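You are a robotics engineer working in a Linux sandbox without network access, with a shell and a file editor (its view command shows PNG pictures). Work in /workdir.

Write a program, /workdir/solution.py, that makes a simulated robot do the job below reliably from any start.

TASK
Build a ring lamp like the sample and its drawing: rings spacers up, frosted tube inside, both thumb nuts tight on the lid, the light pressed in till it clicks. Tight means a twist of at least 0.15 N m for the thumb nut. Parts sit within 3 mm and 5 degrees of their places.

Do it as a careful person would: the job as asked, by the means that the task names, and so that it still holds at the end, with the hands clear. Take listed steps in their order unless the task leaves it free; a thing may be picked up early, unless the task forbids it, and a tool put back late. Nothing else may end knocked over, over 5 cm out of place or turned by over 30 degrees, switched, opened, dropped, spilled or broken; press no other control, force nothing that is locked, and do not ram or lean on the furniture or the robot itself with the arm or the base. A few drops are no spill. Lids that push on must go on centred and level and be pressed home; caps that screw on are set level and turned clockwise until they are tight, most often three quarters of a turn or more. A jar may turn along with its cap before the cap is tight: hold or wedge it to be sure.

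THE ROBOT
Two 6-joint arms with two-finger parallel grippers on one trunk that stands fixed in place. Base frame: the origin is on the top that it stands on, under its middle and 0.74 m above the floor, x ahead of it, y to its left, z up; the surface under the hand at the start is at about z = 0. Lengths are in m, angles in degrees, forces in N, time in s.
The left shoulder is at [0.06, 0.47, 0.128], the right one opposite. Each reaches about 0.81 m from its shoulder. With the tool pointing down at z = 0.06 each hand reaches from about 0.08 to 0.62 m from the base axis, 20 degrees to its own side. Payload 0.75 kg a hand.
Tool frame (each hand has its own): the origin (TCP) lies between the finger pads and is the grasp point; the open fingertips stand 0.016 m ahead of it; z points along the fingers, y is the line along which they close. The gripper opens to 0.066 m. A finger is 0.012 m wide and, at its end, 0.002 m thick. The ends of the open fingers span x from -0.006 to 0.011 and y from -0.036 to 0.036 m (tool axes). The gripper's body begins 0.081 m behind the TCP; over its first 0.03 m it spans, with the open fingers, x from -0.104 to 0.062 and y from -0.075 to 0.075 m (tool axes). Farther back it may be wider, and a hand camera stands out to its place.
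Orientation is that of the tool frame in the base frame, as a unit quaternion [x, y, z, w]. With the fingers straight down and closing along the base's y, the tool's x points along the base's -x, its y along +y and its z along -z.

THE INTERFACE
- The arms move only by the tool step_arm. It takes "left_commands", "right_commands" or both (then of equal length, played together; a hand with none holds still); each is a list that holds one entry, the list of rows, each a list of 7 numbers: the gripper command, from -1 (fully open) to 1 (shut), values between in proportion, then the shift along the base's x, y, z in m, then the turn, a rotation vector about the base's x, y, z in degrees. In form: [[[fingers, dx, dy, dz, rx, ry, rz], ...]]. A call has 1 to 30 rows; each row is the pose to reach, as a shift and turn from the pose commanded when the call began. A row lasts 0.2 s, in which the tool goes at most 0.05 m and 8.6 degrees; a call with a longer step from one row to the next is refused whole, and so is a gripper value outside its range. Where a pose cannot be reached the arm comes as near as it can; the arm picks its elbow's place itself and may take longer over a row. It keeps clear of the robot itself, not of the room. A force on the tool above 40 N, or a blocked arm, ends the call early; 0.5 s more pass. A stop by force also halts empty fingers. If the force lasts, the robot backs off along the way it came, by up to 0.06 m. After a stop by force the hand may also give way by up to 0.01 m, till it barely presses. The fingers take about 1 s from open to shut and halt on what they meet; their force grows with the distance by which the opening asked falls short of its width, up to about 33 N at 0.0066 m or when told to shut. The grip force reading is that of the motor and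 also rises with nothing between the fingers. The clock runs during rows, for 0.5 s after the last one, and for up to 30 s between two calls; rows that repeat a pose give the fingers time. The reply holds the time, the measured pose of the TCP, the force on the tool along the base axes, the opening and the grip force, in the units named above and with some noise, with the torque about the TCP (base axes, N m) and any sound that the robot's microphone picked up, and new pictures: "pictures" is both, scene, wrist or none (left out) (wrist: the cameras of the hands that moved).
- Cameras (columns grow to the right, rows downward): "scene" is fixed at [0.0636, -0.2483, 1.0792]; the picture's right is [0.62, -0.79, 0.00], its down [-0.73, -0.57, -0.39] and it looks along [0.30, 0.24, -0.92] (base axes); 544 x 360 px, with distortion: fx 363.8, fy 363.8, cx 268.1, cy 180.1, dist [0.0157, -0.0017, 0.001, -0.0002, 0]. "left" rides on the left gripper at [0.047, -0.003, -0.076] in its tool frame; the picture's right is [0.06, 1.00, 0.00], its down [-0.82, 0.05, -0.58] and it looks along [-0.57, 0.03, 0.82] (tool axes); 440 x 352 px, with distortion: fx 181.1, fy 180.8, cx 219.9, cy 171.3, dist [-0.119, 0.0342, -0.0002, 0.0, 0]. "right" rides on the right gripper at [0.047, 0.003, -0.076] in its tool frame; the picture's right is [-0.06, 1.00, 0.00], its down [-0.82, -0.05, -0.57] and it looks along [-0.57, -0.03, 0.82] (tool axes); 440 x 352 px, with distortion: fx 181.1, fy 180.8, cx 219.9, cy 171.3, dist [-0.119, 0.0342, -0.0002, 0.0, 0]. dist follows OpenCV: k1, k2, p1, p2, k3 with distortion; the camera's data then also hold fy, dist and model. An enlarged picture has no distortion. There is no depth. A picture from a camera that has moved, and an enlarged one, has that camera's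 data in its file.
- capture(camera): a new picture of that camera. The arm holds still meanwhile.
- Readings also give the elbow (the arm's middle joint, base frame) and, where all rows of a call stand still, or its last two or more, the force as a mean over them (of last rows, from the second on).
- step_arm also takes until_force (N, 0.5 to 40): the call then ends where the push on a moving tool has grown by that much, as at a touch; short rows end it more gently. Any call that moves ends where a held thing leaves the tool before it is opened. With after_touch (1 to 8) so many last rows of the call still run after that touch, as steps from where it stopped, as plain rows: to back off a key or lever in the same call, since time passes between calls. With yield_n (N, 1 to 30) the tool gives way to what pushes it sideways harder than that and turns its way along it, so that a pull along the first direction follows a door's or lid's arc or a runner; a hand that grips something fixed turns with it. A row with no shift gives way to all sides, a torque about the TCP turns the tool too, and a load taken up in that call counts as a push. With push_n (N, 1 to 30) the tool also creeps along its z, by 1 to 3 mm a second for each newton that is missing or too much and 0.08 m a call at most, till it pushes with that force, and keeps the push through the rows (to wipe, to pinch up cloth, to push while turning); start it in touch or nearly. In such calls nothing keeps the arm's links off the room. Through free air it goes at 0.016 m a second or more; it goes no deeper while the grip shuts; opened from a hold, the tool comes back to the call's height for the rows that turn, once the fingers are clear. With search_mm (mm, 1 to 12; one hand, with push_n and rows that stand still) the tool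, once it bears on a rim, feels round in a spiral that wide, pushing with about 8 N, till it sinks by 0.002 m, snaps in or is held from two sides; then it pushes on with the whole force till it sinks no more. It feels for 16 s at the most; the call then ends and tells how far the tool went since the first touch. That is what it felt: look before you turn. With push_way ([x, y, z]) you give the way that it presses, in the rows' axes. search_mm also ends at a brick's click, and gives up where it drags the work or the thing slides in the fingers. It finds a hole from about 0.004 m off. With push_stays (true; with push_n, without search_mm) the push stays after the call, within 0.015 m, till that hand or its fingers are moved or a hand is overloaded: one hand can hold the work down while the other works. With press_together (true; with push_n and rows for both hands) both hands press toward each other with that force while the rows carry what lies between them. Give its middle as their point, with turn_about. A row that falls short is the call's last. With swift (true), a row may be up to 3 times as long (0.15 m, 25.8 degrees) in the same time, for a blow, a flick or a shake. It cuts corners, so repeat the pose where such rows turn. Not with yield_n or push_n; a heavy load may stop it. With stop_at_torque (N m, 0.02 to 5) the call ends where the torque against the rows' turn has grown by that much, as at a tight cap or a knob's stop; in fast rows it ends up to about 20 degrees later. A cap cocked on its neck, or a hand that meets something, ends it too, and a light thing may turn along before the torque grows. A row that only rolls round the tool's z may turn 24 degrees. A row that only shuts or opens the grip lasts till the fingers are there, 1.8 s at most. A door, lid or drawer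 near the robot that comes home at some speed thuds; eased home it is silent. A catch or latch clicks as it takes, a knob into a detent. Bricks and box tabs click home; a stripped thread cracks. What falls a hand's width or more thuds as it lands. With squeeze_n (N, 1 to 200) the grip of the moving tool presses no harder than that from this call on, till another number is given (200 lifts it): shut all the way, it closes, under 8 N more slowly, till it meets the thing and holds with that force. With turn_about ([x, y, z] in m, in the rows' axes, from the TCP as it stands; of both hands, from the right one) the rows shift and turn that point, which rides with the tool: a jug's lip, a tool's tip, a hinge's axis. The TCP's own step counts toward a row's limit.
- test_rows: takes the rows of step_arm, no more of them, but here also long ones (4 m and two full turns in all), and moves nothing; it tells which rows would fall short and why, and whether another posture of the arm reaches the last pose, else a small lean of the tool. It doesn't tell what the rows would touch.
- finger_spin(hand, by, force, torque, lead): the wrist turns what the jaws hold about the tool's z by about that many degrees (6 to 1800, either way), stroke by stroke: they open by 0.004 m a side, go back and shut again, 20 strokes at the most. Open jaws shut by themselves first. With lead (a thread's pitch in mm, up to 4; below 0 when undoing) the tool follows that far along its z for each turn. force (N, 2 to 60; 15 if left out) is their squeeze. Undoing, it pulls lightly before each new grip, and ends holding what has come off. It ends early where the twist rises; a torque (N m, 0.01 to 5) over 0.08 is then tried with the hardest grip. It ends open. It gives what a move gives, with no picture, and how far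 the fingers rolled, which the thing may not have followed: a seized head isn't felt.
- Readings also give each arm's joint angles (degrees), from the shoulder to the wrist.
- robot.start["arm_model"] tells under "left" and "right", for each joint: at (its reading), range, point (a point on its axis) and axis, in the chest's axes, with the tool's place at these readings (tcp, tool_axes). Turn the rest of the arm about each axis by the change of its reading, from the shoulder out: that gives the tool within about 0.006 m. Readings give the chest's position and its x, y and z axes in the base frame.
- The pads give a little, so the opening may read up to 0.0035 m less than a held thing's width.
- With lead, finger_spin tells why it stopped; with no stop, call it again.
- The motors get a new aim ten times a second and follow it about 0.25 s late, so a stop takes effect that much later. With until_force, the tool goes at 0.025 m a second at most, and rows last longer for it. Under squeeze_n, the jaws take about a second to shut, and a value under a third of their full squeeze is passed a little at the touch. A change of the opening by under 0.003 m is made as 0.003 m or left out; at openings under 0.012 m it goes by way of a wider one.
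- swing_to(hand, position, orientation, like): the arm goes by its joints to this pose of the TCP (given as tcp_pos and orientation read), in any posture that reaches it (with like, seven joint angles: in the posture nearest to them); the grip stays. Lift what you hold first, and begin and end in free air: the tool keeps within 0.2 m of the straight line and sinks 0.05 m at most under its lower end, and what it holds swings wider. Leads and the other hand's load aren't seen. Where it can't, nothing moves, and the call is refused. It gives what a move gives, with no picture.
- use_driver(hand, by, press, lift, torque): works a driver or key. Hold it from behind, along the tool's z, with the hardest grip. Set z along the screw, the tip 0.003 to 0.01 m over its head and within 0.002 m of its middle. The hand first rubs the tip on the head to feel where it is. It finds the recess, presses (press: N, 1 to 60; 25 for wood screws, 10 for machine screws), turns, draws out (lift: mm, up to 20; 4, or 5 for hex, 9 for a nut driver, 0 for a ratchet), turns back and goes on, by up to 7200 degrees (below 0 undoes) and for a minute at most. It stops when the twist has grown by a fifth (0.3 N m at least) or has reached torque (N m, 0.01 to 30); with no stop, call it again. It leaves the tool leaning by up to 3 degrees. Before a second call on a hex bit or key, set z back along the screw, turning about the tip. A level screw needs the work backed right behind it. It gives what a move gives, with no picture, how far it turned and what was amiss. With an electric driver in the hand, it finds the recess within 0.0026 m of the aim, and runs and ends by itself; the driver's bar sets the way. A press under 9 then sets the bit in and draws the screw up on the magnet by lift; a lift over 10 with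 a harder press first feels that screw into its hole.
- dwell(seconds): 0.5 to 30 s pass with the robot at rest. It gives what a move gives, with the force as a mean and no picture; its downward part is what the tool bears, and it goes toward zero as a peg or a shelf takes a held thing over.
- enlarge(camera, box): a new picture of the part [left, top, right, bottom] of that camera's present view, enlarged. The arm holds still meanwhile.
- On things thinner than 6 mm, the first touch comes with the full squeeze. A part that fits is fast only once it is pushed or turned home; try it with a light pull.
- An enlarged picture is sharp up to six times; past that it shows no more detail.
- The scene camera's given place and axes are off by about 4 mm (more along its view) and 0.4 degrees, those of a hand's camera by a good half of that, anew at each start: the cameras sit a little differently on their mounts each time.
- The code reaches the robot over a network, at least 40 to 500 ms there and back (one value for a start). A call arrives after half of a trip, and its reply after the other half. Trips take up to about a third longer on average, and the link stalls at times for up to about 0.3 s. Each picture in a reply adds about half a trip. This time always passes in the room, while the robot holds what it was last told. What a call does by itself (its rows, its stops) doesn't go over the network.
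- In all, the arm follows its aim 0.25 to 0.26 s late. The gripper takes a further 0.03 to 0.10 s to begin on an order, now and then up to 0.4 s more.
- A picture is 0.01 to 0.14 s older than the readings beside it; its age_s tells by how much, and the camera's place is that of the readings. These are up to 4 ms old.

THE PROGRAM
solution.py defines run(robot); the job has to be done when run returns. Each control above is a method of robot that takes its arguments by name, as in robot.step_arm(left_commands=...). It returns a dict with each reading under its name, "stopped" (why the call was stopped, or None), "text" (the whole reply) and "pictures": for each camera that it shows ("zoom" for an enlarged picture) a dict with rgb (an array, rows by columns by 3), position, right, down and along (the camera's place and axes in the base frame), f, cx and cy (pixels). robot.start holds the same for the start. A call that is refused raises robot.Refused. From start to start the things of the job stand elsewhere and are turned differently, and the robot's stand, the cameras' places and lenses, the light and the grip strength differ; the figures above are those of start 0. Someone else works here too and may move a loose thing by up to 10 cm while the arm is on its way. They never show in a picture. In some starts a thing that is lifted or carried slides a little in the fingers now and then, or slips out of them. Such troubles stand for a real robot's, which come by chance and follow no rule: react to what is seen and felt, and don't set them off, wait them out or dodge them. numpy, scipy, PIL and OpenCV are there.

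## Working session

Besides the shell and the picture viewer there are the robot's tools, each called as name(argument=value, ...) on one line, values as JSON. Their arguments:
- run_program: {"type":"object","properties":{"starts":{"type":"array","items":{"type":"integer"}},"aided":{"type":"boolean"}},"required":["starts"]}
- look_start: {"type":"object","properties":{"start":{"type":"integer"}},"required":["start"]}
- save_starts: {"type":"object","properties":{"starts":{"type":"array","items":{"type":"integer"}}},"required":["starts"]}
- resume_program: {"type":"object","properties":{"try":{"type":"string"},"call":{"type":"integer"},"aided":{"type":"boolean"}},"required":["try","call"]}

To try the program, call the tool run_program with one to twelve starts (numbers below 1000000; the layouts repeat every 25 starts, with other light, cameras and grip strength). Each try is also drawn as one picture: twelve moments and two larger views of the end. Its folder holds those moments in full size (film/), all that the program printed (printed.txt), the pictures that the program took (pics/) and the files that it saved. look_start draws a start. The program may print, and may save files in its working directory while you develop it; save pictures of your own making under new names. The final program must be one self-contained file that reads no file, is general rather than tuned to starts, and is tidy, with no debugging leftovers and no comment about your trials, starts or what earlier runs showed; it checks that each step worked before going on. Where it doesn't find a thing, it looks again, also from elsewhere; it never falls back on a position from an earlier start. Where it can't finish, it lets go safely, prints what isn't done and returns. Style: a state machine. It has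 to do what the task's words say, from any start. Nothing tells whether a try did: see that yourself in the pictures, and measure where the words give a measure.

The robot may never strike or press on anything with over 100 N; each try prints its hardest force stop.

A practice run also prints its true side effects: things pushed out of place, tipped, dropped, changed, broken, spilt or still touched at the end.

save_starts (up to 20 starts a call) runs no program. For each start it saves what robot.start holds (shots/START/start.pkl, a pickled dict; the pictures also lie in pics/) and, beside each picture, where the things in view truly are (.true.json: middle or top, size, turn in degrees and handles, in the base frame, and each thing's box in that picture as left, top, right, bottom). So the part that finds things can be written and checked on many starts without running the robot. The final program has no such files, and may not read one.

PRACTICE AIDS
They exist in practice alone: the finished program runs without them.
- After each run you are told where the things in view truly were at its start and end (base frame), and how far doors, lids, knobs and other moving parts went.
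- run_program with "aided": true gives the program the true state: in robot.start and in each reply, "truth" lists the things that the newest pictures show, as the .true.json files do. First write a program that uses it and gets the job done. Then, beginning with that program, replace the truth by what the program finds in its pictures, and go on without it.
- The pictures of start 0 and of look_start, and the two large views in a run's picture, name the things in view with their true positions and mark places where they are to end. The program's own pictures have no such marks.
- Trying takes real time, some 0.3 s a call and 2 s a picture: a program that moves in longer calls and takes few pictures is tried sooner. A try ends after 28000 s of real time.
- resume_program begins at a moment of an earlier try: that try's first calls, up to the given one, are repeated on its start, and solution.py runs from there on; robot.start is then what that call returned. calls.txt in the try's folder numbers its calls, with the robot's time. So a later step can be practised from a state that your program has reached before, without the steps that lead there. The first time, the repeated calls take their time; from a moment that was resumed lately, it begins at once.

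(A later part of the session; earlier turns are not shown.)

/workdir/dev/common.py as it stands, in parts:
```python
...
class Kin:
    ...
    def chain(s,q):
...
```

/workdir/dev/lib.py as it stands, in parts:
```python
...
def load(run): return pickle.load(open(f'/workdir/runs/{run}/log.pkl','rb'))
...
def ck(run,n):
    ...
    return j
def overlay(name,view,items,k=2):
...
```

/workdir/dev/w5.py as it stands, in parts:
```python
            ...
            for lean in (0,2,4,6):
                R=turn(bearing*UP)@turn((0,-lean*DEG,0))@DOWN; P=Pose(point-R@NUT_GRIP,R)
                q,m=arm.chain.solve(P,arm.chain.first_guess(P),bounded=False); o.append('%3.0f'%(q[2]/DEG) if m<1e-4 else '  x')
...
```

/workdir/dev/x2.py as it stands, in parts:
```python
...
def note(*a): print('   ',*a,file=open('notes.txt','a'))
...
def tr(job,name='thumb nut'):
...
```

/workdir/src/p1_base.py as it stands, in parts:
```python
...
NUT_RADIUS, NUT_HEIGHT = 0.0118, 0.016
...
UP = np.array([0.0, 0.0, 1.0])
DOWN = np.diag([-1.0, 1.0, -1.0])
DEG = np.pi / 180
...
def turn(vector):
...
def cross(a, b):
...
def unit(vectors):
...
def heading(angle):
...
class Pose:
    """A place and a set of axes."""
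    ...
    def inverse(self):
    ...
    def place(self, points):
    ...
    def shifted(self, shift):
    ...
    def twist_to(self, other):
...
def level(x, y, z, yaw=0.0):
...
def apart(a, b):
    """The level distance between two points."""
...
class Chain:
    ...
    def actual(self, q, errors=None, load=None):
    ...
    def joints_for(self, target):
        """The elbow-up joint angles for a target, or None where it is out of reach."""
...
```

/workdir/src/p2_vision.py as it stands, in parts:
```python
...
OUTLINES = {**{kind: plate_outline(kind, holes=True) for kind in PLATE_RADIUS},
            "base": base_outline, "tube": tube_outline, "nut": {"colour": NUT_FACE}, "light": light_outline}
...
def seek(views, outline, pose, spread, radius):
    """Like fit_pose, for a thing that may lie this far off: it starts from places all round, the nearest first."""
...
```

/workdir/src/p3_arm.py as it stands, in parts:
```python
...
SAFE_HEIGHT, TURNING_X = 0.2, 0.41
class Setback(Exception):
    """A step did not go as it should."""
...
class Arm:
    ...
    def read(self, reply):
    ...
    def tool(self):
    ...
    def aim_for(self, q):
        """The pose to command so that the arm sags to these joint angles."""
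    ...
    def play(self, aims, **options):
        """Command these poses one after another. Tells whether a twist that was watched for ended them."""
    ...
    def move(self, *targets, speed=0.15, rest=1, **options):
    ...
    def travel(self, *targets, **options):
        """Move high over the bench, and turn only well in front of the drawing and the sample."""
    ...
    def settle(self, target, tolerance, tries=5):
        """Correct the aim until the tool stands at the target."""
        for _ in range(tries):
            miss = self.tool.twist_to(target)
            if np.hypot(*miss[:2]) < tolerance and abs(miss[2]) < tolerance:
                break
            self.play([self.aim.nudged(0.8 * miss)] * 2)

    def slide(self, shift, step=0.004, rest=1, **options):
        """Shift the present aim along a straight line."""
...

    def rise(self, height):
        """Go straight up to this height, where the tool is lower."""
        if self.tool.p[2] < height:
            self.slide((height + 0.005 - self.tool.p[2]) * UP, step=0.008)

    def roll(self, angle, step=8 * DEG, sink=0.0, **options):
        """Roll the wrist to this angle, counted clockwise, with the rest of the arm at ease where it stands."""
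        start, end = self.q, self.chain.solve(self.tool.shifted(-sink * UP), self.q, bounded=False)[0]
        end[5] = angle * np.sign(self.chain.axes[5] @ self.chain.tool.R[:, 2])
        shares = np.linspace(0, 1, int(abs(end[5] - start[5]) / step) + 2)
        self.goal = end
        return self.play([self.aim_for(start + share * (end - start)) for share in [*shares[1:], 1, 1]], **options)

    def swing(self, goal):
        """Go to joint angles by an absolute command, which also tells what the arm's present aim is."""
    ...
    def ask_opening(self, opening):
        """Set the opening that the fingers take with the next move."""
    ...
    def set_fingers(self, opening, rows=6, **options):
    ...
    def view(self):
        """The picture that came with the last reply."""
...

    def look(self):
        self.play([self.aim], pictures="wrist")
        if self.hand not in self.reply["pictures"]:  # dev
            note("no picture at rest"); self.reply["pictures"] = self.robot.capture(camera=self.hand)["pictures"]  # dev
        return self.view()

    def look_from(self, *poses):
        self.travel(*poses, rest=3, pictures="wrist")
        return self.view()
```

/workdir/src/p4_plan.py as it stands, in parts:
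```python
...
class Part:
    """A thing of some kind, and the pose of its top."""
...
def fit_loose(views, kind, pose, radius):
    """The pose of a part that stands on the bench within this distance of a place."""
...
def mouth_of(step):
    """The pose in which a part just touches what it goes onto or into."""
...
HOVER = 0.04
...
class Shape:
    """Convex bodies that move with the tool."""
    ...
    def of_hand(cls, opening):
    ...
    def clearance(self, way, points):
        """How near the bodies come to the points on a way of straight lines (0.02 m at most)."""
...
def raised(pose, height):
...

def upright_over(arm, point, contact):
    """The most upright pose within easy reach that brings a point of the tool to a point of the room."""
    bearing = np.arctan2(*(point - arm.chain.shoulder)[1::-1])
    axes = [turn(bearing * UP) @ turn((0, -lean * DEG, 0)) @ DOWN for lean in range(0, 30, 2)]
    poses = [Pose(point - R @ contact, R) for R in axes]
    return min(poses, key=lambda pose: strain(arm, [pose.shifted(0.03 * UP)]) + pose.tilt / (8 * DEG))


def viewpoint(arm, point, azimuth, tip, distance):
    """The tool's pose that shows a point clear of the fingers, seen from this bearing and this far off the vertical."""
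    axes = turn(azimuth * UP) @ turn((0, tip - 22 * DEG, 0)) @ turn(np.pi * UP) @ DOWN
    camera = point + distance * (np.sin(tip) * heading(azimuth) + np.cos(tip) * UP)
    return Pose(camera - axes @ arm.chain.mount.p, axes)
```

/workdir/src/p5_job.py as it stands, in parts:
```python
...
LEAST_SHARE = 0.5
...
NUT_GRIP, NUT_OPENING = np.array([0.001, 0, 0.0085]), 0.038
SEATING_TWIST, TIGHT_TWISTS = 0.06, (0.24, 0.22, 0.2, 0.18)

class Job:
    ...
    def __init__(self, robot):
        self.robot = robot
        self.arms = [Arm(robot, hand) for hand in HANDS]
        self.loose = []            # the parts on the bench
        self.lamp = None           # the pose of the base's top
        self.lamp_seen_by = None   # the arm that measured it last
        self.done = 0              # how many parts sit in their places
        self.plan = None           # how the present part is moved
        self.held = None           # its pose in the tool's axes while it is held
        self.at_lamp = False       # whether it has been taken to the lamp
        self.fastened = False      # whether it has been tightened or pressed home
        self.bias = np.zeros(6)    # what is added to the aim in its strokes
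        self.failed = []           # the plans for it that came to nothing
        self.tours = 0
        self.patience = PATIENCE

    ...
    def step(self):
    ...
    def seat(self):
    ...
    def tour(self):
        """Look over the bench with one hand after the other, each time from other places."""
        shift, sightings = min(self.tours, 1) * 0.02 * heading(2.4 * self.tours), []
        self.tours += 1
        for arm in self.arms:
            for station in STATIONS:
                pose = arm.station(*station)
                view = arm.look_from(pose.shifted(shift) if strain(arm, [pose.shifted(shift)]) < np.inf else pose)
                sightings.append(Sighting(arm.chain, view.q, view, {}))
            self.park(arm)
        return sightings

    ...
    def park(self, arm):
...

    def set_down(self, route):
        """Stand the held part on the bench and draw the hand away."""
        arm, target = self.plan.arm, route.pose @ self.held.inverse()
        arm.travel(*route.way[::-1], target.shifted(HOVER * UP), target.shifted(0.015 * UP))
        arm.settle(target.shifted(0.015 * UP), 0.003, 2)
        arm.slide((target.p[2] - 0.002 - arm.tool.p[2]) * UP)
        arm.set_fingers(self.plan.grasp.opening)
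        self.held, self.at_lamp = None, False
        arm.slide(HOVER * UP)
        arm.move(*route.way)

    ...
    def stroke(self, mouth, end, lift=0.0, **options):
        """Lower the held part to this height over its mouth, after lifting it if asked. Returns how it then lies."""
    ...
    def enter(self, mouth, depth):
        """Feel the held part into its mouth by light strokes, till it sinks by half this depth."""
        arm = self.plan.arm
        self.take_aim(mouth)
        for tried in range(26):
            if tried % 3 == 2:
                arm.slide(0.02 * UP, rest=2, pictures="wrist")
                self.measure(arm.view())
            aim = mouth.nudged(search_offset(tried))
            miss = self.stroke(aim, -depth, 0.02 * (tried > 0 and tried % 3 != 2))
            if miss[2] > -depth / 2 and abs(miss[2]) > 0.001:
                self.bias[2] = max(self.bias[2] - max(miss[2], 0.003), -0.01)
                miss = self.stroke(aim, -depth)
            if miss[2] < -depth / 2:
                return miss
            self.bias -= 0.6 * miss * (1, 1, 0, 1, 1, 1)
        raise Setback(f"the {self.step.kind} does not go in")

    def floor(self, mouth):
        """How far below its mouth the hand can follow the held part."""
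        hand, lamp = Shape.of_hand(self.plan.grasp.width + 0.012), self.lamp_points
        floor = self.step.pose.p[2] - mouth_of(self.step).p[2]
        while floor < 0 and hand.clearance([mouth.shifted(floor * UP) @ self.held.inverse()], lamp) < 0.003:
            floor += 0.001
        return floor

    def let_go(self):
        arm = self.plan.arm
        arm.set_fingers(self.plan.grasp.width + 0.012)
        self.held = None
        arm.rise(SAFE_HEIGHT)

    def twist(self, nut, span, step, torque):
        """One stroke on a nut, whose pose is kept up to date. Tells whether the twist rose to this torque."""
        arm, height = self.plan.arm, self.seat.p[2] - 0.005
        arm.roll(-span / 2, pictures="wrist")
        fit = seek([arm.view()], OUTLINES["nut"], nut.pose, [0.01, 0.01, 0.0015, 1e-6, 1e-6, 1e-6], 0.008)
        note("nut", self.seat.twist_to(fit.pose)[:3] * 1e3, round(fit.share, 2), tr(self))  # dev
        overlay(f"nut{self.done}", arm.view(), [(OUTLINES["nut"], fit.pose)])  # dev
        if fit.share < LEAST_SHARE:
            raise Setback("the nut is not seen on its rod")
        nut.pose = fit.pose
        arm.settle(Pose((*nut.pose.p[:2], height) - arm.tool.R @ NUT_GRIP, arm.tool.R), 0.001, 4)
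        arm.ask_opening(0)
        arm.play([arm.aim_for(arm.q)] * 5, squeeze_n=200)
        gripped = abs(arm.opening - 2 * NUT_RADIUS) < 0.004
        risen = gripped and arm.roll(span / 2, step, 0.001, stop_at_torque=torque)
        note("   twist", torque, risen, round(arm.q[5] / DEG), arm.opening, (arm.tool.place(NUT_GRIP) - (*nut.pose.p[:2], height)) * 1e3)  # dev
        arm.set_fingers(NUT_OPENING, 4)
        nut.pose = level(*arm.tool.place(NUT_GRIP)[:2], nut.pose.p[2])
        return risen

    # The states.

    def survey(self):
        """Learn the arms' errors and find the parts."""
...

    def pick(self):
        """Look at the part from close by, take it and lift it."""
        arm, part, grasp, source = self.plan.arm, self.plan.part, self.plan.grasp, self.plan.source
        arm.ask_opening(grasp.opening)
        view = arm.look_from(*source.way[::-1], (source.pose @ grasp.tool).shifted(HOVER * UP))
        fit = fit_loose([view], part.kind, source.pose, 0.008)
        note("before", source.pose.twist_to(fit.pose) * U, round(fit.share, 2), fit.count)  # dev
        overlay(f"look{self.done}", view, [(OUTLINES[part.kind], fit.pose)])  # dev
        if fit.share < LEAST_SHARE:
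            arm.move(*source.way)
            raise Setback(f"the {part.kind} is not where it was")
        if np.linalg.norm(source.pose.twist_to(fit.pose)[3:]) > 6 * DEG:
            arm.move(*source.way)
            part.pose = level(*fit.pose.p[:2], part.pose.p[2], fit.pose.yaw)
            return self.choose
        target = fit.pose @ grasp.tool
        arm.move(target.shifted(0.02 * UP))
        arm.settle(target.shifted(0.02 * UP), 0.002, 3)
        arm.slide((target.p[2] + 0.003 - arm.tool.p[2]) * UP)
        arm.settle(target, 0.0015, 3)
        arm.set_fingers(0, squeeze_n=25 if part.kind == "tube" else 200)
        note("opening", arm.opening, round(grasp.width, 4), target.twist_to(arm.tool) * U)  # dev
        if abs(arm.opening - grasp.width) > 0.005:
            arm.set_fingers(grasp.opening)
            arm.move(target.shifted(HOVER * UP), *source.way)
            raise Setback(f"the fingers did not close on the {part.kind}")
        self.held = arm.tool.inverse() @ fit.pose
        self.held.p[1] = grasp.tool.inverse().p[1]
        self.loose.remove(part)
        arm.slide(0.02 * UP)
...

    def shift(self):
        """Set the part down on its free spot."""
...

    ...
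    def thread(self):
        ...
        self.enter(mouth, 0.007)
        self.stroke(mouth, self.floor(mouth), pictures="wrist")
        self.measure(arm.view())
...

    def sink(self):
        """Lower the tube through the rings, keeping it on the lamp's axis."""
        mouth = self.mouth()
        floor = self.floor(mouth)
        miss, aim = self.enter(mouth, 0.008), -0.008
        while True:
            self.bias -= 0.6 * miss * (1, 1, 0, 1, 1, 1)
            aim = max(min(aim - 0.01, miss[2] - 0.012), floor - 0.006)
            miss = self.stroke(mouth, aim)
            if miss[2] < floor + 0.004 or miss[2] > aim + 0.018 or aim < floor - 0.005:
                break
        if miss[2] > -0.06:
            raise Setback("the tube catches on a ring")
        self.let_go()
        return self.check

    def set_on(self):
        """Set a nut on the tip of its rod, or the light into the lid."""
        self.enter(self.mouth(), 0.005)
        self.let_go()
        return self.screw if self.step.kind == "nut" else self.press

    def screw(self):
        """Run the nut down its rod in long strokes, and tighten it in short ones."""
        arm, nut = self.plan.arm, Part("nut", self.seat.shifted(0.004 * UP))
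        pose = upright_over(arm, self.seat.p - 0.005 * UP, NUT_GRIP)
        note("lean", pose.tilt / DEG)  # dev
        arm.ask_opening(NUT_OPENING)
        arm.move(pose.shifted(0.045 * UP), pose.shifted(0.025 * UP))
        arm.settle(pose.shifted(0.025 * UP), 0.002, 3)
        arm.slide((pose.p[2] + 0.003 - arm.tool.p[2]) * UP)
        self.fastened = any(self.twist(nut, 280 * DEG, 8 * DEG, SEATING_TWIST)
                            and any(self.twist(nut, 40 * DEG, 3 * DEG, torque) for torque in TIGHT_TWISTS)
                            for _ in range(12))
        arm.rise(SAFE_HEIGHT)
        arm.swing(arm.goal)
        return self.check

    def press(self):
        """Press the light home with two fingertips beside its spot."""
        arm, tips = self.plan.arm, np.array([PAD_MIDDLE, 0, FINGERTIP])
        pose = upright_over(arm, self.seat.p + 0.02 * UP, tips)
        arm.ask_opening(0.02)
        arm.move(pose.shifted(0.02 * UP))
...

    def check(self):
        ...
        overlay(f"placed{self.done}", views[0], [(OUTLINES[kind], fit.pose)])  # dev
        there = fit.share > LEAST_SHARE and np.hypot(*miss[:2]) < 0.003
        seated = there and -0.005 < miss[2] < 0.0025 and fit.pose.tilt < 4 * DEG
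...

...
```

```bash
cd /workdir; sed -i 's/R=turn(bearing/Q=turn(bearing/; s/Pose(point-R@NUT_GRIP,R)/Pose(point-Q@NUT_GRIP,Q)/' dev/w5.py; python dev/w5.py
```

```text
0 l 0.517  51 54 58 61 | l 0.575   x  x  x 22 | r 0.528  45 49 53 56
1 l 0.503  57 60 63 66 | l 0.560   x 23 32 38 | r 0.512  53 57 60 63
2 l 0.504  57 60 63 66 | l 0.562   x 17 29 36 | r 0.546  31 38 43 47
3 l 0.510  54 57 61 64 | l 0.565   x  x 26 34 | r 0.544  33 39 44 48
4 l 0.523  48 51 55 58 | l 0.577   x  x  x 19 | r 0.532  42 47 51 54
5 l 0.491  62 65 68 71 | l 0.553  22 31 38 43 | r 0.548  29 36 41 46
6 l 0.502  58 61 64 67 | l 0.565   x  x 26 34 | r 0.543  34 40 44 49
7 l 0.529  44 48 52 56 | l 0.584   x  x  x  x | r 0.527  45 49 53 57
8 l 0.505  56 60 63 65 | l 0.562   x 18 30 37 | r 0.560   x 22 32 38
9 l 0.512  53 56 60 63 | l 0.578   x  x  x 13 | r 0.533  41 46 50 54
10 l 0.500  59 62 65 67 | l 0.560   x 23 32 38 | r 0.558   x 26 34 40
11 l 0.511  54 57 60 63 | l 0.574   x  x  x 24 | r 0.549  28 35 40 45
12 l 0.526  46 50 53 57 | l 0.578   x  x  x 17 | r 0.526  46 50 54 57
13 l 0.507  55 59 62 65 | l 0.559   x 24 32 39 | r 0.545  32 38 43 48
14 l 0.505  56 59 62 65 | l 0.559   x 24 33 39 | r 0.539  37 43 47 51
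15 l 0.490  63 66 68 71 | l 0.549  28 35 41 46 | r 0.538  38 43 47 51
16 l 0.494  61 64 67 69 | l 0.554  21 31 37 43 | r 0.524  47 51 54 58
17 l 0.494  61 64 67 69 | l 0.554  21 31 37 43 | r 0.528  45 49 53 56
18 l 0.522  48 52 55 59 | l 0.588   x  x  x  x | r 0.532  42 47 51 54
19 l 0.499  59 62 65 68 | l 0.566   x  x 26 34 | r 0.541  36 41 46 50
20 l 0.486  64 67 70 72 | l 0.544  33 39 44 48 | r 0.535  40 45 49 53
21 l 0.490  63 66 68 71 | l 0.557   x 28 35 41 | r 0.548  29 36 41 46
22 l 0.504  57 60 63 66 | l 0.572   x  x  x 27 | r 0.514  52 56 59 62
23 l 0.495  61 64 66 69 | l 0.561   x 21 31 38 | r 0.518  50 54 57 61
24 l 0.526  46 50 53 57 | l 0.587   x  x  x  x | r 0.533  41 46 50 54
[[-175.  175.]
 [-104.   70.]
 [   2.  178.]
 [-175.  175.]
 [-105.  126.]
 [-175.  175.]]
```

```bash
cd /workdir; cat > dev/w6.py <<'E'
import sys; A=sys.argv[1:]; sys.argv=['x']; __name__='x'; exec(open('/workdir/dev/lib.py').read())
import re
for run in A:
    L=load(run); txt=open(f'runs/{run}/notes.txt').read()
    for m in re.finditer(r'\[(\d+)\] t=\d+ step (\d+) screw\n((?:    .*\n)+)\[(\d+)\]',txt):
        j=ck(run,int(m.group(1))); a=j.plan.arm; out=[]
        for n in range(int(m.group(1))+1,int(m.group(4))):
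            if L[n][1].get('squeeze_n'):
                a.read(L[n][2]); z=a.tool.R[:,2]; b=unit((a.tool.p-a.chain.shoulder)*(1,1,0))
                out.append('%.1f/%.1f/%.0f'%(z@b/DEG,z@cross(UP,b)/DEG,a.q[2]/DEG))
        print(run,m.group(2),a.hand,m.group(3).split('\n')[0][:14],' '.join(out))
E
python dev/w6.py 037_start{3,4,7,10,13}
```

```text
037_start3 10 left     lean 8.537 -0.6/0.1/54 -0.8/0.2/54 -0.7/0.1/54 -0.8/0.1/54 -0.9/-0.1/54 -0.7/-0.1/55 -0.6/0.0/54 -0.7/0.1/56 0.3/-0.6/56 1.0/-1.5/58
037_start3 11 right     lean 6.000 5.2/-0.7/47
037_start3 11 right     lean 6.000 6.1/0.2/48 6.1/-0.1/49 6.7/-0.2/50 7.1/-0.1/52 7.0/-0.3/53
037_start3 11 right     lean 4.000 3.9/-0.1/45 4.6/-0.6/47 4.1/-0.3/48 4.0/0.3/45 5.1/1.0/47 5.9/1.8/49 6.4/2.3/50 6.4/2.3/51 7.1/2.5/51 6.6/2.3/52 7.0/2.1/52
037_start4 10 left     lean 0.0 -0.2/0.1/50 0.2/-0.2/50 0.5/-0.0/51 0.3/0.1/52 0.9/-0.1/52 1.4/-0.2/53 1.6/-0.1/54 1.7/-0.0/54 2.4/-0.8/54
037_start4 11 right     lean 4.000 3.6/-0.4/45 4.6/-0.8/46 4.8/-1.0/48 5.2/-1.0/49 5.4/-0.9/50 5.0/-1.0/51 5.2/-0.8/52 5.2/-1.1/51 5.9/-2.3/51
037_start7 10 left     lean 8.537 0.1/0.2/48 0.7/0.1/49 1.4/0.2/50 1.5/0.4/50 1.7/0.3/52 1.8/0.5/53 1.8/0.5/54 2.4/0.6/54 3.1/-0.0/53
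037_start7 11 right     lean 1.999 1.7/0.3/45 1.8/-0.2/46 2.3/-0.8/46 2.3/-1.2/48 1.9/-1.5/47 2.4/-1.7/48 2.1/-1.9/49 2.5/-2.3/50 2.3/-2.2/50
037_start10 10 left     lean 0.0 -0.6/0.2/59 -0.9/0.4/59 -0.6/0.3/59 -0.8/0.4/59 -0.8/0.5/59 -0.7/0.3/60 -0.9/0.3/60 -0.6/0.1/60 -0.0/-0.1/61 -0.0/-0.3/61
037_start10 11 left     lean 7.999 7.4/0.4/45 8.4/0.2/47 9.1/1.4/47 10.1/3.1/48 10.5/4.5/50
037_start10 11 left     lean 10.00 9.6/-0.0/49 10.4/-0.1/50 10.7/1.0/50 11.0/2.2/51 11.6/2.9/52 12.6/3.2/55 12.8/3.0/55 13.3/2.9/55 13.5/3.4/56 14.2/3.9/58
037_start13 10 left     lean 0.0 0.1/0.1/55 0.1/0.3/55 0.4/0.5/55 0.1/0.7/55 0.1/0.6/56 0.2/0.8/56 0.1/0.6/56 0.7/0.6/56 0.4/0.9/57 0.7/0.7/56
037_start13 11 right     lean 6.000 5.9/0.2/48 6.4/-0.1/50 6.6/-0.0/51 6.4/-0.1/50 6.5/0.3/50 6.5/0.1/50 6.6/-0.0/51 7.2/-0.2/54 8.1/-0.8/55
```

```bash
cd /workdir; grep -n -B8 -A22 "left the tool" runs/037_start6/notes.txt | cut -c1-170 | grep -v " seen " | head -90; grep -B6 -A3 "did not close" runs/037_start8/notes.txt | cut -c1-170
```

```text
24-    in hand [-0.08  0.62  0.55  0.    0.    0.  ] 0.9 61
25-[58] t=236 step 0 choose
26-    plan left small [36.35  0.    8.  ] [127.28 127.28   0.  ] [0.35 0.02 0.17] [0.   0.   0.04]
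27-[58] t=236 step 0 inspect
28-    lamp [-0.01  0.17 -0.    0.    0.   -0.07] 0.74 418 [([0.351, 0.023, 0.078], -86.0, 0)] -86.5
29-[60] t=246 step 0 pick
30-    before [-0.06  0.13  0.21 -0.27  0.05 -0.17] 0.83 108
31-    opening 0.0194 0.021 [ 0.17  0.24  0.17  0.04 -0.06  0.01]
32:    stop stopped in row 5 (left hand): the held thing left the tool; the commanded pose is now the measured one
33:    SETBACK the left arm stopped: stopped in row 5 (left hand): the held thing left the tool; the commanded pose is now the measured one
34-[69] t=268 step 0 recover
35-[76] t=282 step 0 search
50-[116] t=482 step 0 choose
51-    plan right small [36.35 -2.08  8.8 ] [-122.05  122.05   10.68] [0.35 0.02 0.16] [0.25 0.   0.13]
52-[116] t=482 step 0 inspect
53-    lamp [-0.3  -0.32  0.    0.   -0.   -0.25] 0.68 386 [([0.351, 0.023, 0.078], -86.0, 0)] -86.7
54-[118] t=524 step 0 pick
55-    before [0.17 0.12 0.59 0.18 0.12 0.24] 0.83 111
--
100-    lamp [-0.45  0.11 -0.   -0.    0.   -0.04] 0.73 407 [([0.351, 0.023, 0.078], -86.0, 0)] -86.8
101-    placed [-0.13  0.02 -0.17  0.22  0.04 -0.01] 0.81 194
102-[174] t=729 step 3 choose
103-    plan left widest [46.82  0.    8.  ] [ 127.28 -127.28   -0.  ] [0.35 0.02 0.16] [0.   0.02 0.14]
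104-[174] t=729 step 3 pick
105-    before [-0.23 -0.01 -0.06 -0.07 -0.09 -0.02] 0.82 110
106-    opening 0.0406 0.042 [ 0.73  0.7   0.43 -0.36 -0.11 -0.35]
107-[183] t=754 step 3 bring
108:    stop stopped in row 13 (left hand): the held thing left the tool; the commanded pose is now the measured one
109:    SETBACK the left arm stopped: stopped in row 13 (left hand): the held thing left the tool; the commanded pose is now the measured one
110-[184] t=758 step 3 recover
111-[190] t=772 step 3 check
112-    lamp [ 0.24  0.33 -0.   -0.    0.    0.29] 0.37 206 [([0.351, 0.023, 0.078], -86.0, 0)] -86.5
113-    lamp [-0.34 -0.32  0.   -0.    0.    0.25] 0.69 381 [([0.351, 0.023, 0.078], -86.0, 0)] -86.6
114-    placed [  0.47  -1.21 -16.83   0.9    1.03  -0.01] 0.35 85
115-    SETBACK the widest is not in its place
116-[192] t=784 step 3 recover
117-[198] t=804 step 3 search
129-[238] t=1005 step 3 choose
130-    plan right widest [46.82 -2.08  8.8 ] [-122.05  122.05   10.68] [0.35 0.02 0.16] [0.25 0.03 0.04]
131-[238] t=1005 step 3 inspect
    placed [ 0.3   0.32  0.17 -0.09  0.07  0.  ] 0.79 189
[177] t=652 step 6 choose
    plan right medium [39.84 -4.1   9.09] [-116.4   116.4    20.53] [0.37 0.04 0.17] [1.   0.05 0.19]
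[177] t=652 step 6 pick
    before [-0.29  0.11  0.07 -0.02 -0.02  0.08] 0.84 116
    opening 0.0 0.028 [ 6.65 -4.57  8.01  0.29 -1.4  -0.43]
    SETBACK the fingers did not close on the medium
[188] t=680 step 6 recover
[195] t=693 step 6 search
    seen nut 0.99 [191.59  61.44  16.  ] [-0. -0. -0.] 0.92 330
```

```bash
cd /workdir; cat > dev/w7.py <<'E'
import sys; A=sys.argv[1:]; sys.argv=['x']; __name__='x'; exec(open('/workdir/dev/lib.py').read())
import os
L=load(A[0]); cks=sorted(int(f[3:7]) for f in os.listdir(f'runs/{A[0]}') if f.startswith('ck_')); j=ck(A[0],cks[0]); a=j.arms[A[3]=='right']
for n in range(int(A[1]),int(A[2])):
    name,kw,r=L[n]; a.read(r); rows=kw.get(a.hand+'_commands',[[[0]*7]])[0]
    print(n,name[:5],len(rows),np.array(rows[-1][1:4])*1e3,'tool',a.tool.p*1e3,'z',a.tool.R[:,2],'q',(a.q/DEG).round(),'w',a.opening,'F',a.force,[(t['centre'],t['tilt']) for t in r.get('truth',[]) if len(A)>4 and A[4] in t['name'] and apart(t['centre'],a.tool.p)<0.15])
E
python dev/w7.py 037_start8 177 190 right medium
```

```text
177 step_ 24 [-87.71  50.58  -0.1 ] tool [295.54   9.4  219.76] z [ 0.29  0.09 -0.95] q [ 69.  29.  51. -14.  89.  53.] w 0.066 F [4.  6.4 2. ] [([0.368, 0.034, 0.047], 0)]
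178 step_ 30 [ 243.41 -362.81 -166.62] tool [ 534.66 -352.12   65.38] z [ 0.34 -0.09 -0.94] q [ 19.  21.  96. -16.  48.  49.] w 0.046 F [1.2 0.2 3.1] [([0.548, -0.32, 0.007], 0)]
179 step_ 1 [0. 0. 0.] tool [ 534.55 -352.22   65.18] z [ 0.34 -0.09 -0.94] q [ 19.  21.  96. -16.  48.  49.] w 0.046 F [-0.4  1.2  2.7] [([0.548, -0.32, 0.007], 0)]
180 step_ 3 [  0.26   0.21 -20.06] tool [ 534.38 -352.78   45.63] z [ 0.34 -0.09 -0.94] q [ 19.  23.  97. -17.  44.  50.] w 0.046 F [2.1 0.  3.3] [([0.535, -0.406, 0.007], 0)]
181 step_ 2 [-2.34 -2.21 -5.97] tool [ 532.86 -354.36   39.52] z [ 0.33 -0.1  -0.94] q [ 18.  23.  98. -17.  44.  50.] w 0.046 F [1.4 0.3 1.2] [([0.535, -0.406, 0.007], 0)]
182 step_ 6 [  0.45   0.1  -18.48] tool [ 533.79 -354.62   26.36] z [ 0.34 -0.1  -0.94] q [ 18.  24.  99. -19.  42.  52.] w 0.046 F [2.3 1.5 7.1] [([0.536, -0.406, 0.007], 0)]
183 step_ 2 [-1.87 -0.74 -6.56] tool [ 534.37 -354.72   26.37] z [ 0.35 -0.1  -0.93] q [ 19.  24.  99. -19.  41.  53.] w 0.046 F [ 0.3  1.1 14.3] [([0.536, -0.406, 0.007], 0)]
184 step_ 2 [-2.33 -0.66 -6.57] tool [ 534.18 -354.52   26.07] z [ 0.34 -0.1  -0.93] q [ 19.  24.  99. -19.  41.  52.] w 0.0462 F [-6.9 -1.8 17.6] [([0.536, -0.406, 0.007], 0)]
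185 step_ 2 [-2.18 -0.82 -6.32] tool [ 534.4  -354.63   26.08] z [ 0.34 -0.1  -0.93] q [ 18.  24.  99. -18.  41.  52.] w 0.0462 F [-7.7 -1.8 22.5] [([0.536, -0.406, 0.007], 0)]
186 step_ 6 [0. 0. 0.] tool [ 538.11 -360.12   26.17] z [ 0.35 -0.1  -0.93] q [ 18.  25.  98. -19.  41.  52.] w 0.0 F [-2.3 -1.9 22.9] [([0.544, -0.395, 0.007], 0)]
187 step_ 6 [0. 0. 0.] tool [ 537.3  -347.25   26.73] z [ 0.35 -0.08 -0.93] q [ 19.  25.  98. -18.  41.  52.] w 0.046 F [-0.5  2.1 18.2] [([0.538, -0.403, 0.007], 0)]
188 step_ 11 [  3.9    3.15 206.41] tool [ 530.58 -354.31  193.17] z [ 0.31 -0.11 -0.94] q [ 19.  15.  79. -13.  72.  43.] w 0.0465 F [-1.4 -0.9 -3.8] [([0.532, -0.406, 0.007], 0)]
189 step_ 1 [0. 0. 0.] tool [ 530.68 -354.31  193.78] z [ 0.31 -0.11 -0.94] q [ 19.  15.  79. -13.  72.  43.] w 0.0465 F [-0.4 -0.2 -3.8] [([0.532, -0.406, 0.007], 0)]
```

```bash
cd /workdir; python - <<'E'
def sub(s,a,b):
    assert s.count(a)==1,(s.count(a),a); return s.replace(a,b)
def between(s,a,b,new):
    i=s.index(a); j=s.index(b,i); return s[:i]+new+s[j:]
p='src/p3_arm.py'; s=open(p).read()
s=sub(s,"if np.hypot(*miss[:2]) < tolerance and abs(miss[2]) < tolerance:","if max(np.hypot(*miss[:2]), abs(miss[2]), 0.08 * np.hypot(*miss[3:5])) < tolerance:")
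s=between(s,"    def rise(","    def roll(",'''    def rise(self, height):
        """Go straight up to this height, where the tool is lower."""
        if self.tool.p[2] < height:
            self.slide((height + 0.005 - min(self.tool.p[2], self.chain.actual(self.goal).p[2])) * UP, step=0.008)

''')
s=between(s,"    def look(self):","    def look_from","")
open(p,'w').write(s)

p='src/p4_plan.py'; s=open(p).read()
s=between(s,"def upright_over","def viewpoint",'''def upright_over(arm, point, contact, elbow=30 * DEG):
    """The most upright pose, with the elbow bent this much, that brings a point of the tool to a point of the room."""
    bearing = np.arctan2(*(point - arm.chain.shoulder)[1::-1])
    for lean in range(30):
        axes = turn(bearing * UP) @ turn((0, -lean * DEG, 0)) @ DOWN
        q = arm.chain.joints_for(Pose(point - axes @ contact, axes))
        if q is not None and q[2] > elbow:
            break
    return Pose(point - axes @ contact, axes)


''')
open(p,'w').write(s)

p='src/p5_job.py'; s=open(p).read()
s=sub(s,"SEATING_TWIST, TIGHT_TWISTS = 0.06, (0.24, 0.22, 0.2, 0.18)","SEATING_TWIST, TIGHT_TWISTS = 0.06, (0.24, 0.24, 0.22, 0.22, 0.2, 0.18)\nACROSS = np.array([1, 1, 0, 1, 1, 1])  # all of a twist but its height")
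s=sub(s,"""        self.bias = np.zeros(6)    # what""","""        self.hanging = None        # where it was seen above its seat
        self.bias = np.zeros(6)    # what""")
s=sub(s,"self.bias -= 0.6 * miss * (1, 1, 0, 1, 1, 1)\n        raise","self.bias -= 0.6 * miss * ACROSS\n        raise")
s=between(s,"    def floor(self","    def let_go",'''    def floor(self, mouth, held):
        """How far below its mouth the hand can follow a part that it holds so."""
        hand, lamp = Shape.of_hand(self.plan.grasp.width + 0.012), self.lamp_points
        floor = self.step.pose.p[2] - mouth_of(self.step).p[2]
        while floor < 0 and hand.clearance([mouth.shifted(floor * UP) @ held.inverse()], lamp) < 0.003:
            floor += 0.001
        return floor

    def take_hold(self, target, pose):
        """Come down from just above the target and shut the fingers on the part that lies in this pose."""
        arm, kind, grasp = self.plan.arm, self.plan.part.kind, self.plan.grasp
        arm.settle(target.shifted(0.02 * UP), 0.002, 3)
        arm.slide((target.p[2] + 0.003 - arm.tool.p[2]) * UP)
        arm.settle(target, 0.0015, 3)
        arm.set_fingers(0, squeeze_n=25 if kind == "tube" else 200)
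        note("opening", arm.opening, round(grasp.width, 4), target.twist_to(arm.tool) * U)  # dev
        if abs(arm.opening - grasp.width) > 0.005:
            arm.set_fingers(grasp.opening)
            arm.rise(target.p[2] + HOVER)
            return False
        self.held = arm.tool.inverse() @ pose
        self.held.p[1] = grasp.tool.inverse().p[1]
        return True

''')
s=between(s,"    def twist(self","    # The states.",'''    def twist(self, nut, span, step, torque):
        """One stroke on a nut, whose pose is kept up to date. Returns the angle at which it met this torque."""
        arm = self.plan.arm
        arm.roll(-span / 2, pictures="wrist")
        fit = seek([arm.view()], OUTLINES["nut"], nut.pose, [0.01, 0.01, 0.0015, 1e-6, 1e-6, 1e-6], 0.012)
        note("nut", self.seat.twist_to(fit.pose)[:3] * 1e3, round(fit.share, 2), tr(self))  # dev
        overlay(f"nut{self.done}", arm.view(), [(OUTLINES["nut"], fit.pose)])  # dev
        if fit.share < LEAST_SHARE:
            raise Setback("the nut is not seen on its rod")
        point = np.r_[fit.pose.p[:2], self.seat.p[2] - 0.005]
        axes = turn(cross(arm.tool.R[:, 2], upright_over(arm, point, NUT_GRIP).R[:, 2])) @ arm.tool.R
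        arm.settle(Pose(point - axes @ NUT_GRIP, axes), 0.001, 4)
        arm.ask_opening(0)
        arm.play([arm.aim_for(arm.q)] * 5, squeeze_n=200)
        start, gripped = arm.q[5], abs(arm.opening - 2 * NUT_RADIUS) < 0.004
        met = gripped and arm.roll(span / 2, step, 0.001, stop_at_torque=torque)
        note("   twist", torque, met, round(abs(arm.q[5] - start) / DEG), arm.opening, (arm.tool.place(NUT_GRIP) - point) * 1e3, round(arm.tool.tilt / DEG, 1), arm.reply[arm.hand + "_moment"][2])  # dev
        angle = abs(arm.q[5] - start) if met else np.inf
        arm.set_fingers(NUT_OPENING, 4)
        nut.pose = level(*arm.tool.place(NUT_GRIP)[:2], fit.pose.p[2])
        return angle

''')
s=sub(s,"""        for arm in self.arms:
            if arm is not plan.arm:
                self.park(arm)
        return self.inspect""","""        self.make_way()
        return self.inspect""")
s=sub(s,"""    def set_down(self""","""    def make_way(self):
        for arm in self.arms:
            if arm is not self.plan.arm:
                self.park(arm)

    def set_down(self""")
s=between(s,"    def pick(self","    def shift(self",'''    def pick(self):
        """Look at the part twice on the way down, take it and lift it."""
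        arm, part, grasp, source = self.plan.arm, self.plan.part, self.plan.grasp, self.plan.source
        arm.ask_opening(grasp.opening)
        pose = source.pose
        arm.travel(*source.way[::-1], (pose @ grasp.tool).shifted(HOVER * UP), rest=3, pictures="wrist")
        for closer in (True, False):
            fit = fit_loose([arm.view()], part.kind, pose, 0.008)
            note("before", pose.twist_to(fit.pose) * U, round(fit.share, 2), fit.count)  # dev
            overlay(f"look{self.done}", arm.view(), [(OUTLINES[part.kind], fit.pose)])  # dev
            if fit.share < LEAST_SHARE:
                arm.move(*source.way)
                raise Setback(f"the {part.kind} is not where it was")
            if np.linalg.norm(pose.twist_to(fit.pose)[3:]) > 6 * DEG:
                arm.move(*source.way)
                part.pose = level(*fit.pose.p[:2], part.pose.p[2], fit.pose.yaw)
                return self.choose
            pose = fit.pose
            if closer:
                arm.move((pose @ grasp.tool).shifted(0.02 * UP), rest=3, pictures="wrist")
        if not self.take_hold(pose @ grasp.tool, pose):
            arm.move(*source.way)
            raise Setback(f"the fingers did not close on the {part.kind}")
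        self.loose.remove(part)
        arm.slide(0.02 * UP)
        arm.move(*source.way)
        return self.bring if self.plan.to_lamp else self.shift

''')
s=sub(s,"self.stroke(mouth, self.floor(mouth), pictures","self.stroke(mouth, self.floor(mouth, self.held), pictures")
s=between(s,"    def sink(self","    def set_on",'''    def sink(self):
        """Lower the tube through the rings. Where its foot lands on one, lift it and try a little aside."""
        aim = mouth = self.mouth()
        floor, stalls = self.floor(mouth, self.held), 0
        miss, height = self.enter(mouth, 0.008), -0.008
        while miss[2] > floor + 0.001 and stalls < 24:
            self.bias -= 0.6 * miss * ACROSS
            before, height = miss[2], height - 0.006
            miss = self.stroke(aim, height)
            if before - miss[2] < 0.0015:
                stalls, height = stalls + 1, height + 0.009
                aim = mouth.shifted(0.0008 * heading(2.4 * stalls))
                miss = self.stroke(aim, height, 0.02)
        if miss[2] > -0.05:
            raise Setback("the tube catches on a ring")
        self.let_go()
        return self.check

    def reseat(self):
        """Take hold of a plate or the tube that hangs above its seat, and lower it anew."""
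        arm, grasp, mouth = self.plan.arm, self.plan.grasp, self.mouth()
        pose = Pose(self.hanging, mouth.R)
        target = raised(pose, mouth.p[2] + self.floor(mouth, grasp.tool.inverse())) @ grasp.tool
        arm.ask_opening(grasp.width + 0.012)
        arm.travel(raised(target.shifted(HOVER * UP), SAFE_HEIGHT), target.shifted(0.02 * UP))
        if self.take_hold(target, pose):
            aim = mouth.shifted(0.001 * heading(2.4 * self.patience))
            self.stroke(aim, self.floor(mouth, self.held), 0.02 * (self.step.kind == "tube"))
        self.let_go()
        return self.check

''')
s=between(s,"    def screw(self","    def press(self",'''    def screw(self):
        """Run the nut down its rod in long strokes, and tighten it till a short one meets the torque at once."""
        arm = self.plan.arm = min(self.arms, key=lambda arm: round(apart(arm.chain.shoulder, self.seat.p), 2)
                                  - 0.001 * (arm is self.plan.arm))
        nut = Part("nut", self.seat.shifted(0.004 * UP))
        high, low = (upright_over(arm, self.seat.p + height * UP, NUT_GRIP) for height in (0.045, 0.02))
        note("lean", low.tilt / DEG, arm.hand)  # dev
        self.make_way()
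        arm.ask_opening(NUT_OPENING)
        arm.travel(high, low)
        arm.settle(low, 0.002, 3)
        arm.slide((self.seat.p[2] - 0.002 - arm.tool.place(NUT_GRIP)[2]) * UP)
        self.fastened = any(
            self.twist(nut, 280 * DEG, 8 * DEG, SEATING_TWIST) < np.inf and nut.pose.p[2] < self.seat.p[2] + 0.0015
            and any(self.twist(nut, 40 * DEG, 3 * DEG, torque) < 12 * DEG for torque in TIGHT_TWISTS)
            for _ in range(14))
        arm.move(*[upright_over(arm, np.r_[nut.pose.p[:2], self.seat.p[2] + height], NUT_GRIP) for height in (0.02, 0.045)])
        arm.swing(arm.goal)
        return self.check

''')
s=sub(s,"pose = upright_over(arm, self.seat.p + 0.02 * UP, tips)","pose = upright_over(arm, self.seat.p + 0.02 * UP, tips, 45 * DEG)")
s=between(s,"        there = fit.share","        self.at_lamp = False\n        if not seated",'''        there = fit.share > LEAST_SHARE and np.hypot(*miss[:2]) < 0.006
        seated = there and np.hypot(*miss[:2]) < 0.003 and -0.005 < miss[2] < 0.0025 and fit.pose.tilt < 4 * DEG
        if there and kind in ("nut", "light") and not (seated and self.fastened):
            return self.screw if kind == "nut" else self.press
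        if there and not seated and miss[2] > 0:
            self.hanging = fit.pose.p
            return self.reseat
''')
s=sub(s,"""                arm.swing(arm.goal)
                self.set_down(self.plan.source)""","""                arm.swing(arm.goal)
                self.set_down(self.plan.source)""")
open(p,'w').write(s)
E
grep -n "def recover" -A18 src/p5_job.py; grep -h placed runs/037_start*/notes.txt | awk '{print}' | tr -d '[]' | awk '{printf "%s ", $4} END {print ""}' | fold -w 200 | head; for s in 3 4 6 7 10 12 13; do awk '/step 8 check/{f=1} f&&/placed/{print; f=0}' runs/037_start$s/notes.txt; done
```

```text
501:    def recover(self):
502-        """Draw the hands back, and return what they hold to the bench."""
503-        self.lamp_seen_by = None
504-        for arm in self.arms:
505-            if self.held and arm is self.plan.arm and arm.opening > 0.008:
506-                arm.rise(self.plan.target.way[-1].p[2])
507-                arm.swing(arm.goal)
508-                self.set_down(self.plan.source)
509-            else:
510-                arm.set_fingers(arm.opening + 0.012, 4)
511-                arm.rise(SAFE_HEIGHT)
512-                arm.swing(arm.goal)
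513-            self.park(arm)
514-        self.held = None
515-        return self.check if self.at_lamp else self.search if self.lamp else self.survey
516-
517-    def finish(self):
518-        for arm in self.arms:
519-            self.park(arm)
-1.49 0.1 0. 0.07 -0.16 -0.46 -0.19 -0.22 0.44 -0.17 -1.95 2.81 0.46 -1.56 -1.36 1.06 0.74 0.59 -0.12 -0.37 -0.13 0.21 23.07 -1.83 -0.09 -0.1 -0.17 0.55 -0.19 -0.04 0.17 0.89 -0.23 -1.67 -0.95 -1.24 -
2.4 0.34 0.46 0.11 0.19 -0.36 -0.54 -0.06 0.24 0.47 0.07 0.25 0.41 -0.16 -0.34 -0.08 -1.97 0.14 0.11 0.19 0.29 -0.17 -0.29 -0.26 -1.68 0.14 0.3 0.33 0.46 0.44 0.36 -0.17 1.85 0.27 -0.74 5.15 2.19 -0.7
2 -1.05 -0.85 0.2 0.14 -0.06 0.25 -0.32 -0.73 -0.4 0.66 -0.19 -0.75 -2.23 -1.13 -1.24 -0.35 -0.17 -16.83 -0.14 -0. -0.41 -0.41 -0.29 0.8 -0.01 -1.73 -2. -1.03 -1.32 0.63 0.41 0.15 0.05 -0.39 -0.56 -0.
23 0.88 0.06 -1.08 -1.22 -1.41 -1.56 0.33 -0.06 0.17 0.29 0.17 0.08 -0.31 
    placed [ 0.45 -0.57  1.85 -0.   -0.    0.  ] 0.96 92
    placed [ 0.34  0.67  0.66 -0.   -0.    0.  ] 0.92 88
    placed [-1.    0.53  0.8  -0.   -0.    0.  ] 0.93 89
    placed [-0.49  0.51  0.88 -0.    0.    0.  ] 0.96 92
    placed [ 0.86  1.08  0.44 -0.   -0.   -0.  ] 0.91 87
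    placed [-0.94  2.55 23.07 -0.   -0.    0.  ] 0.91 87
    placed [ 0.36 -0.57  0.89 -0.    0.   -0.  ] 0.93 89
```

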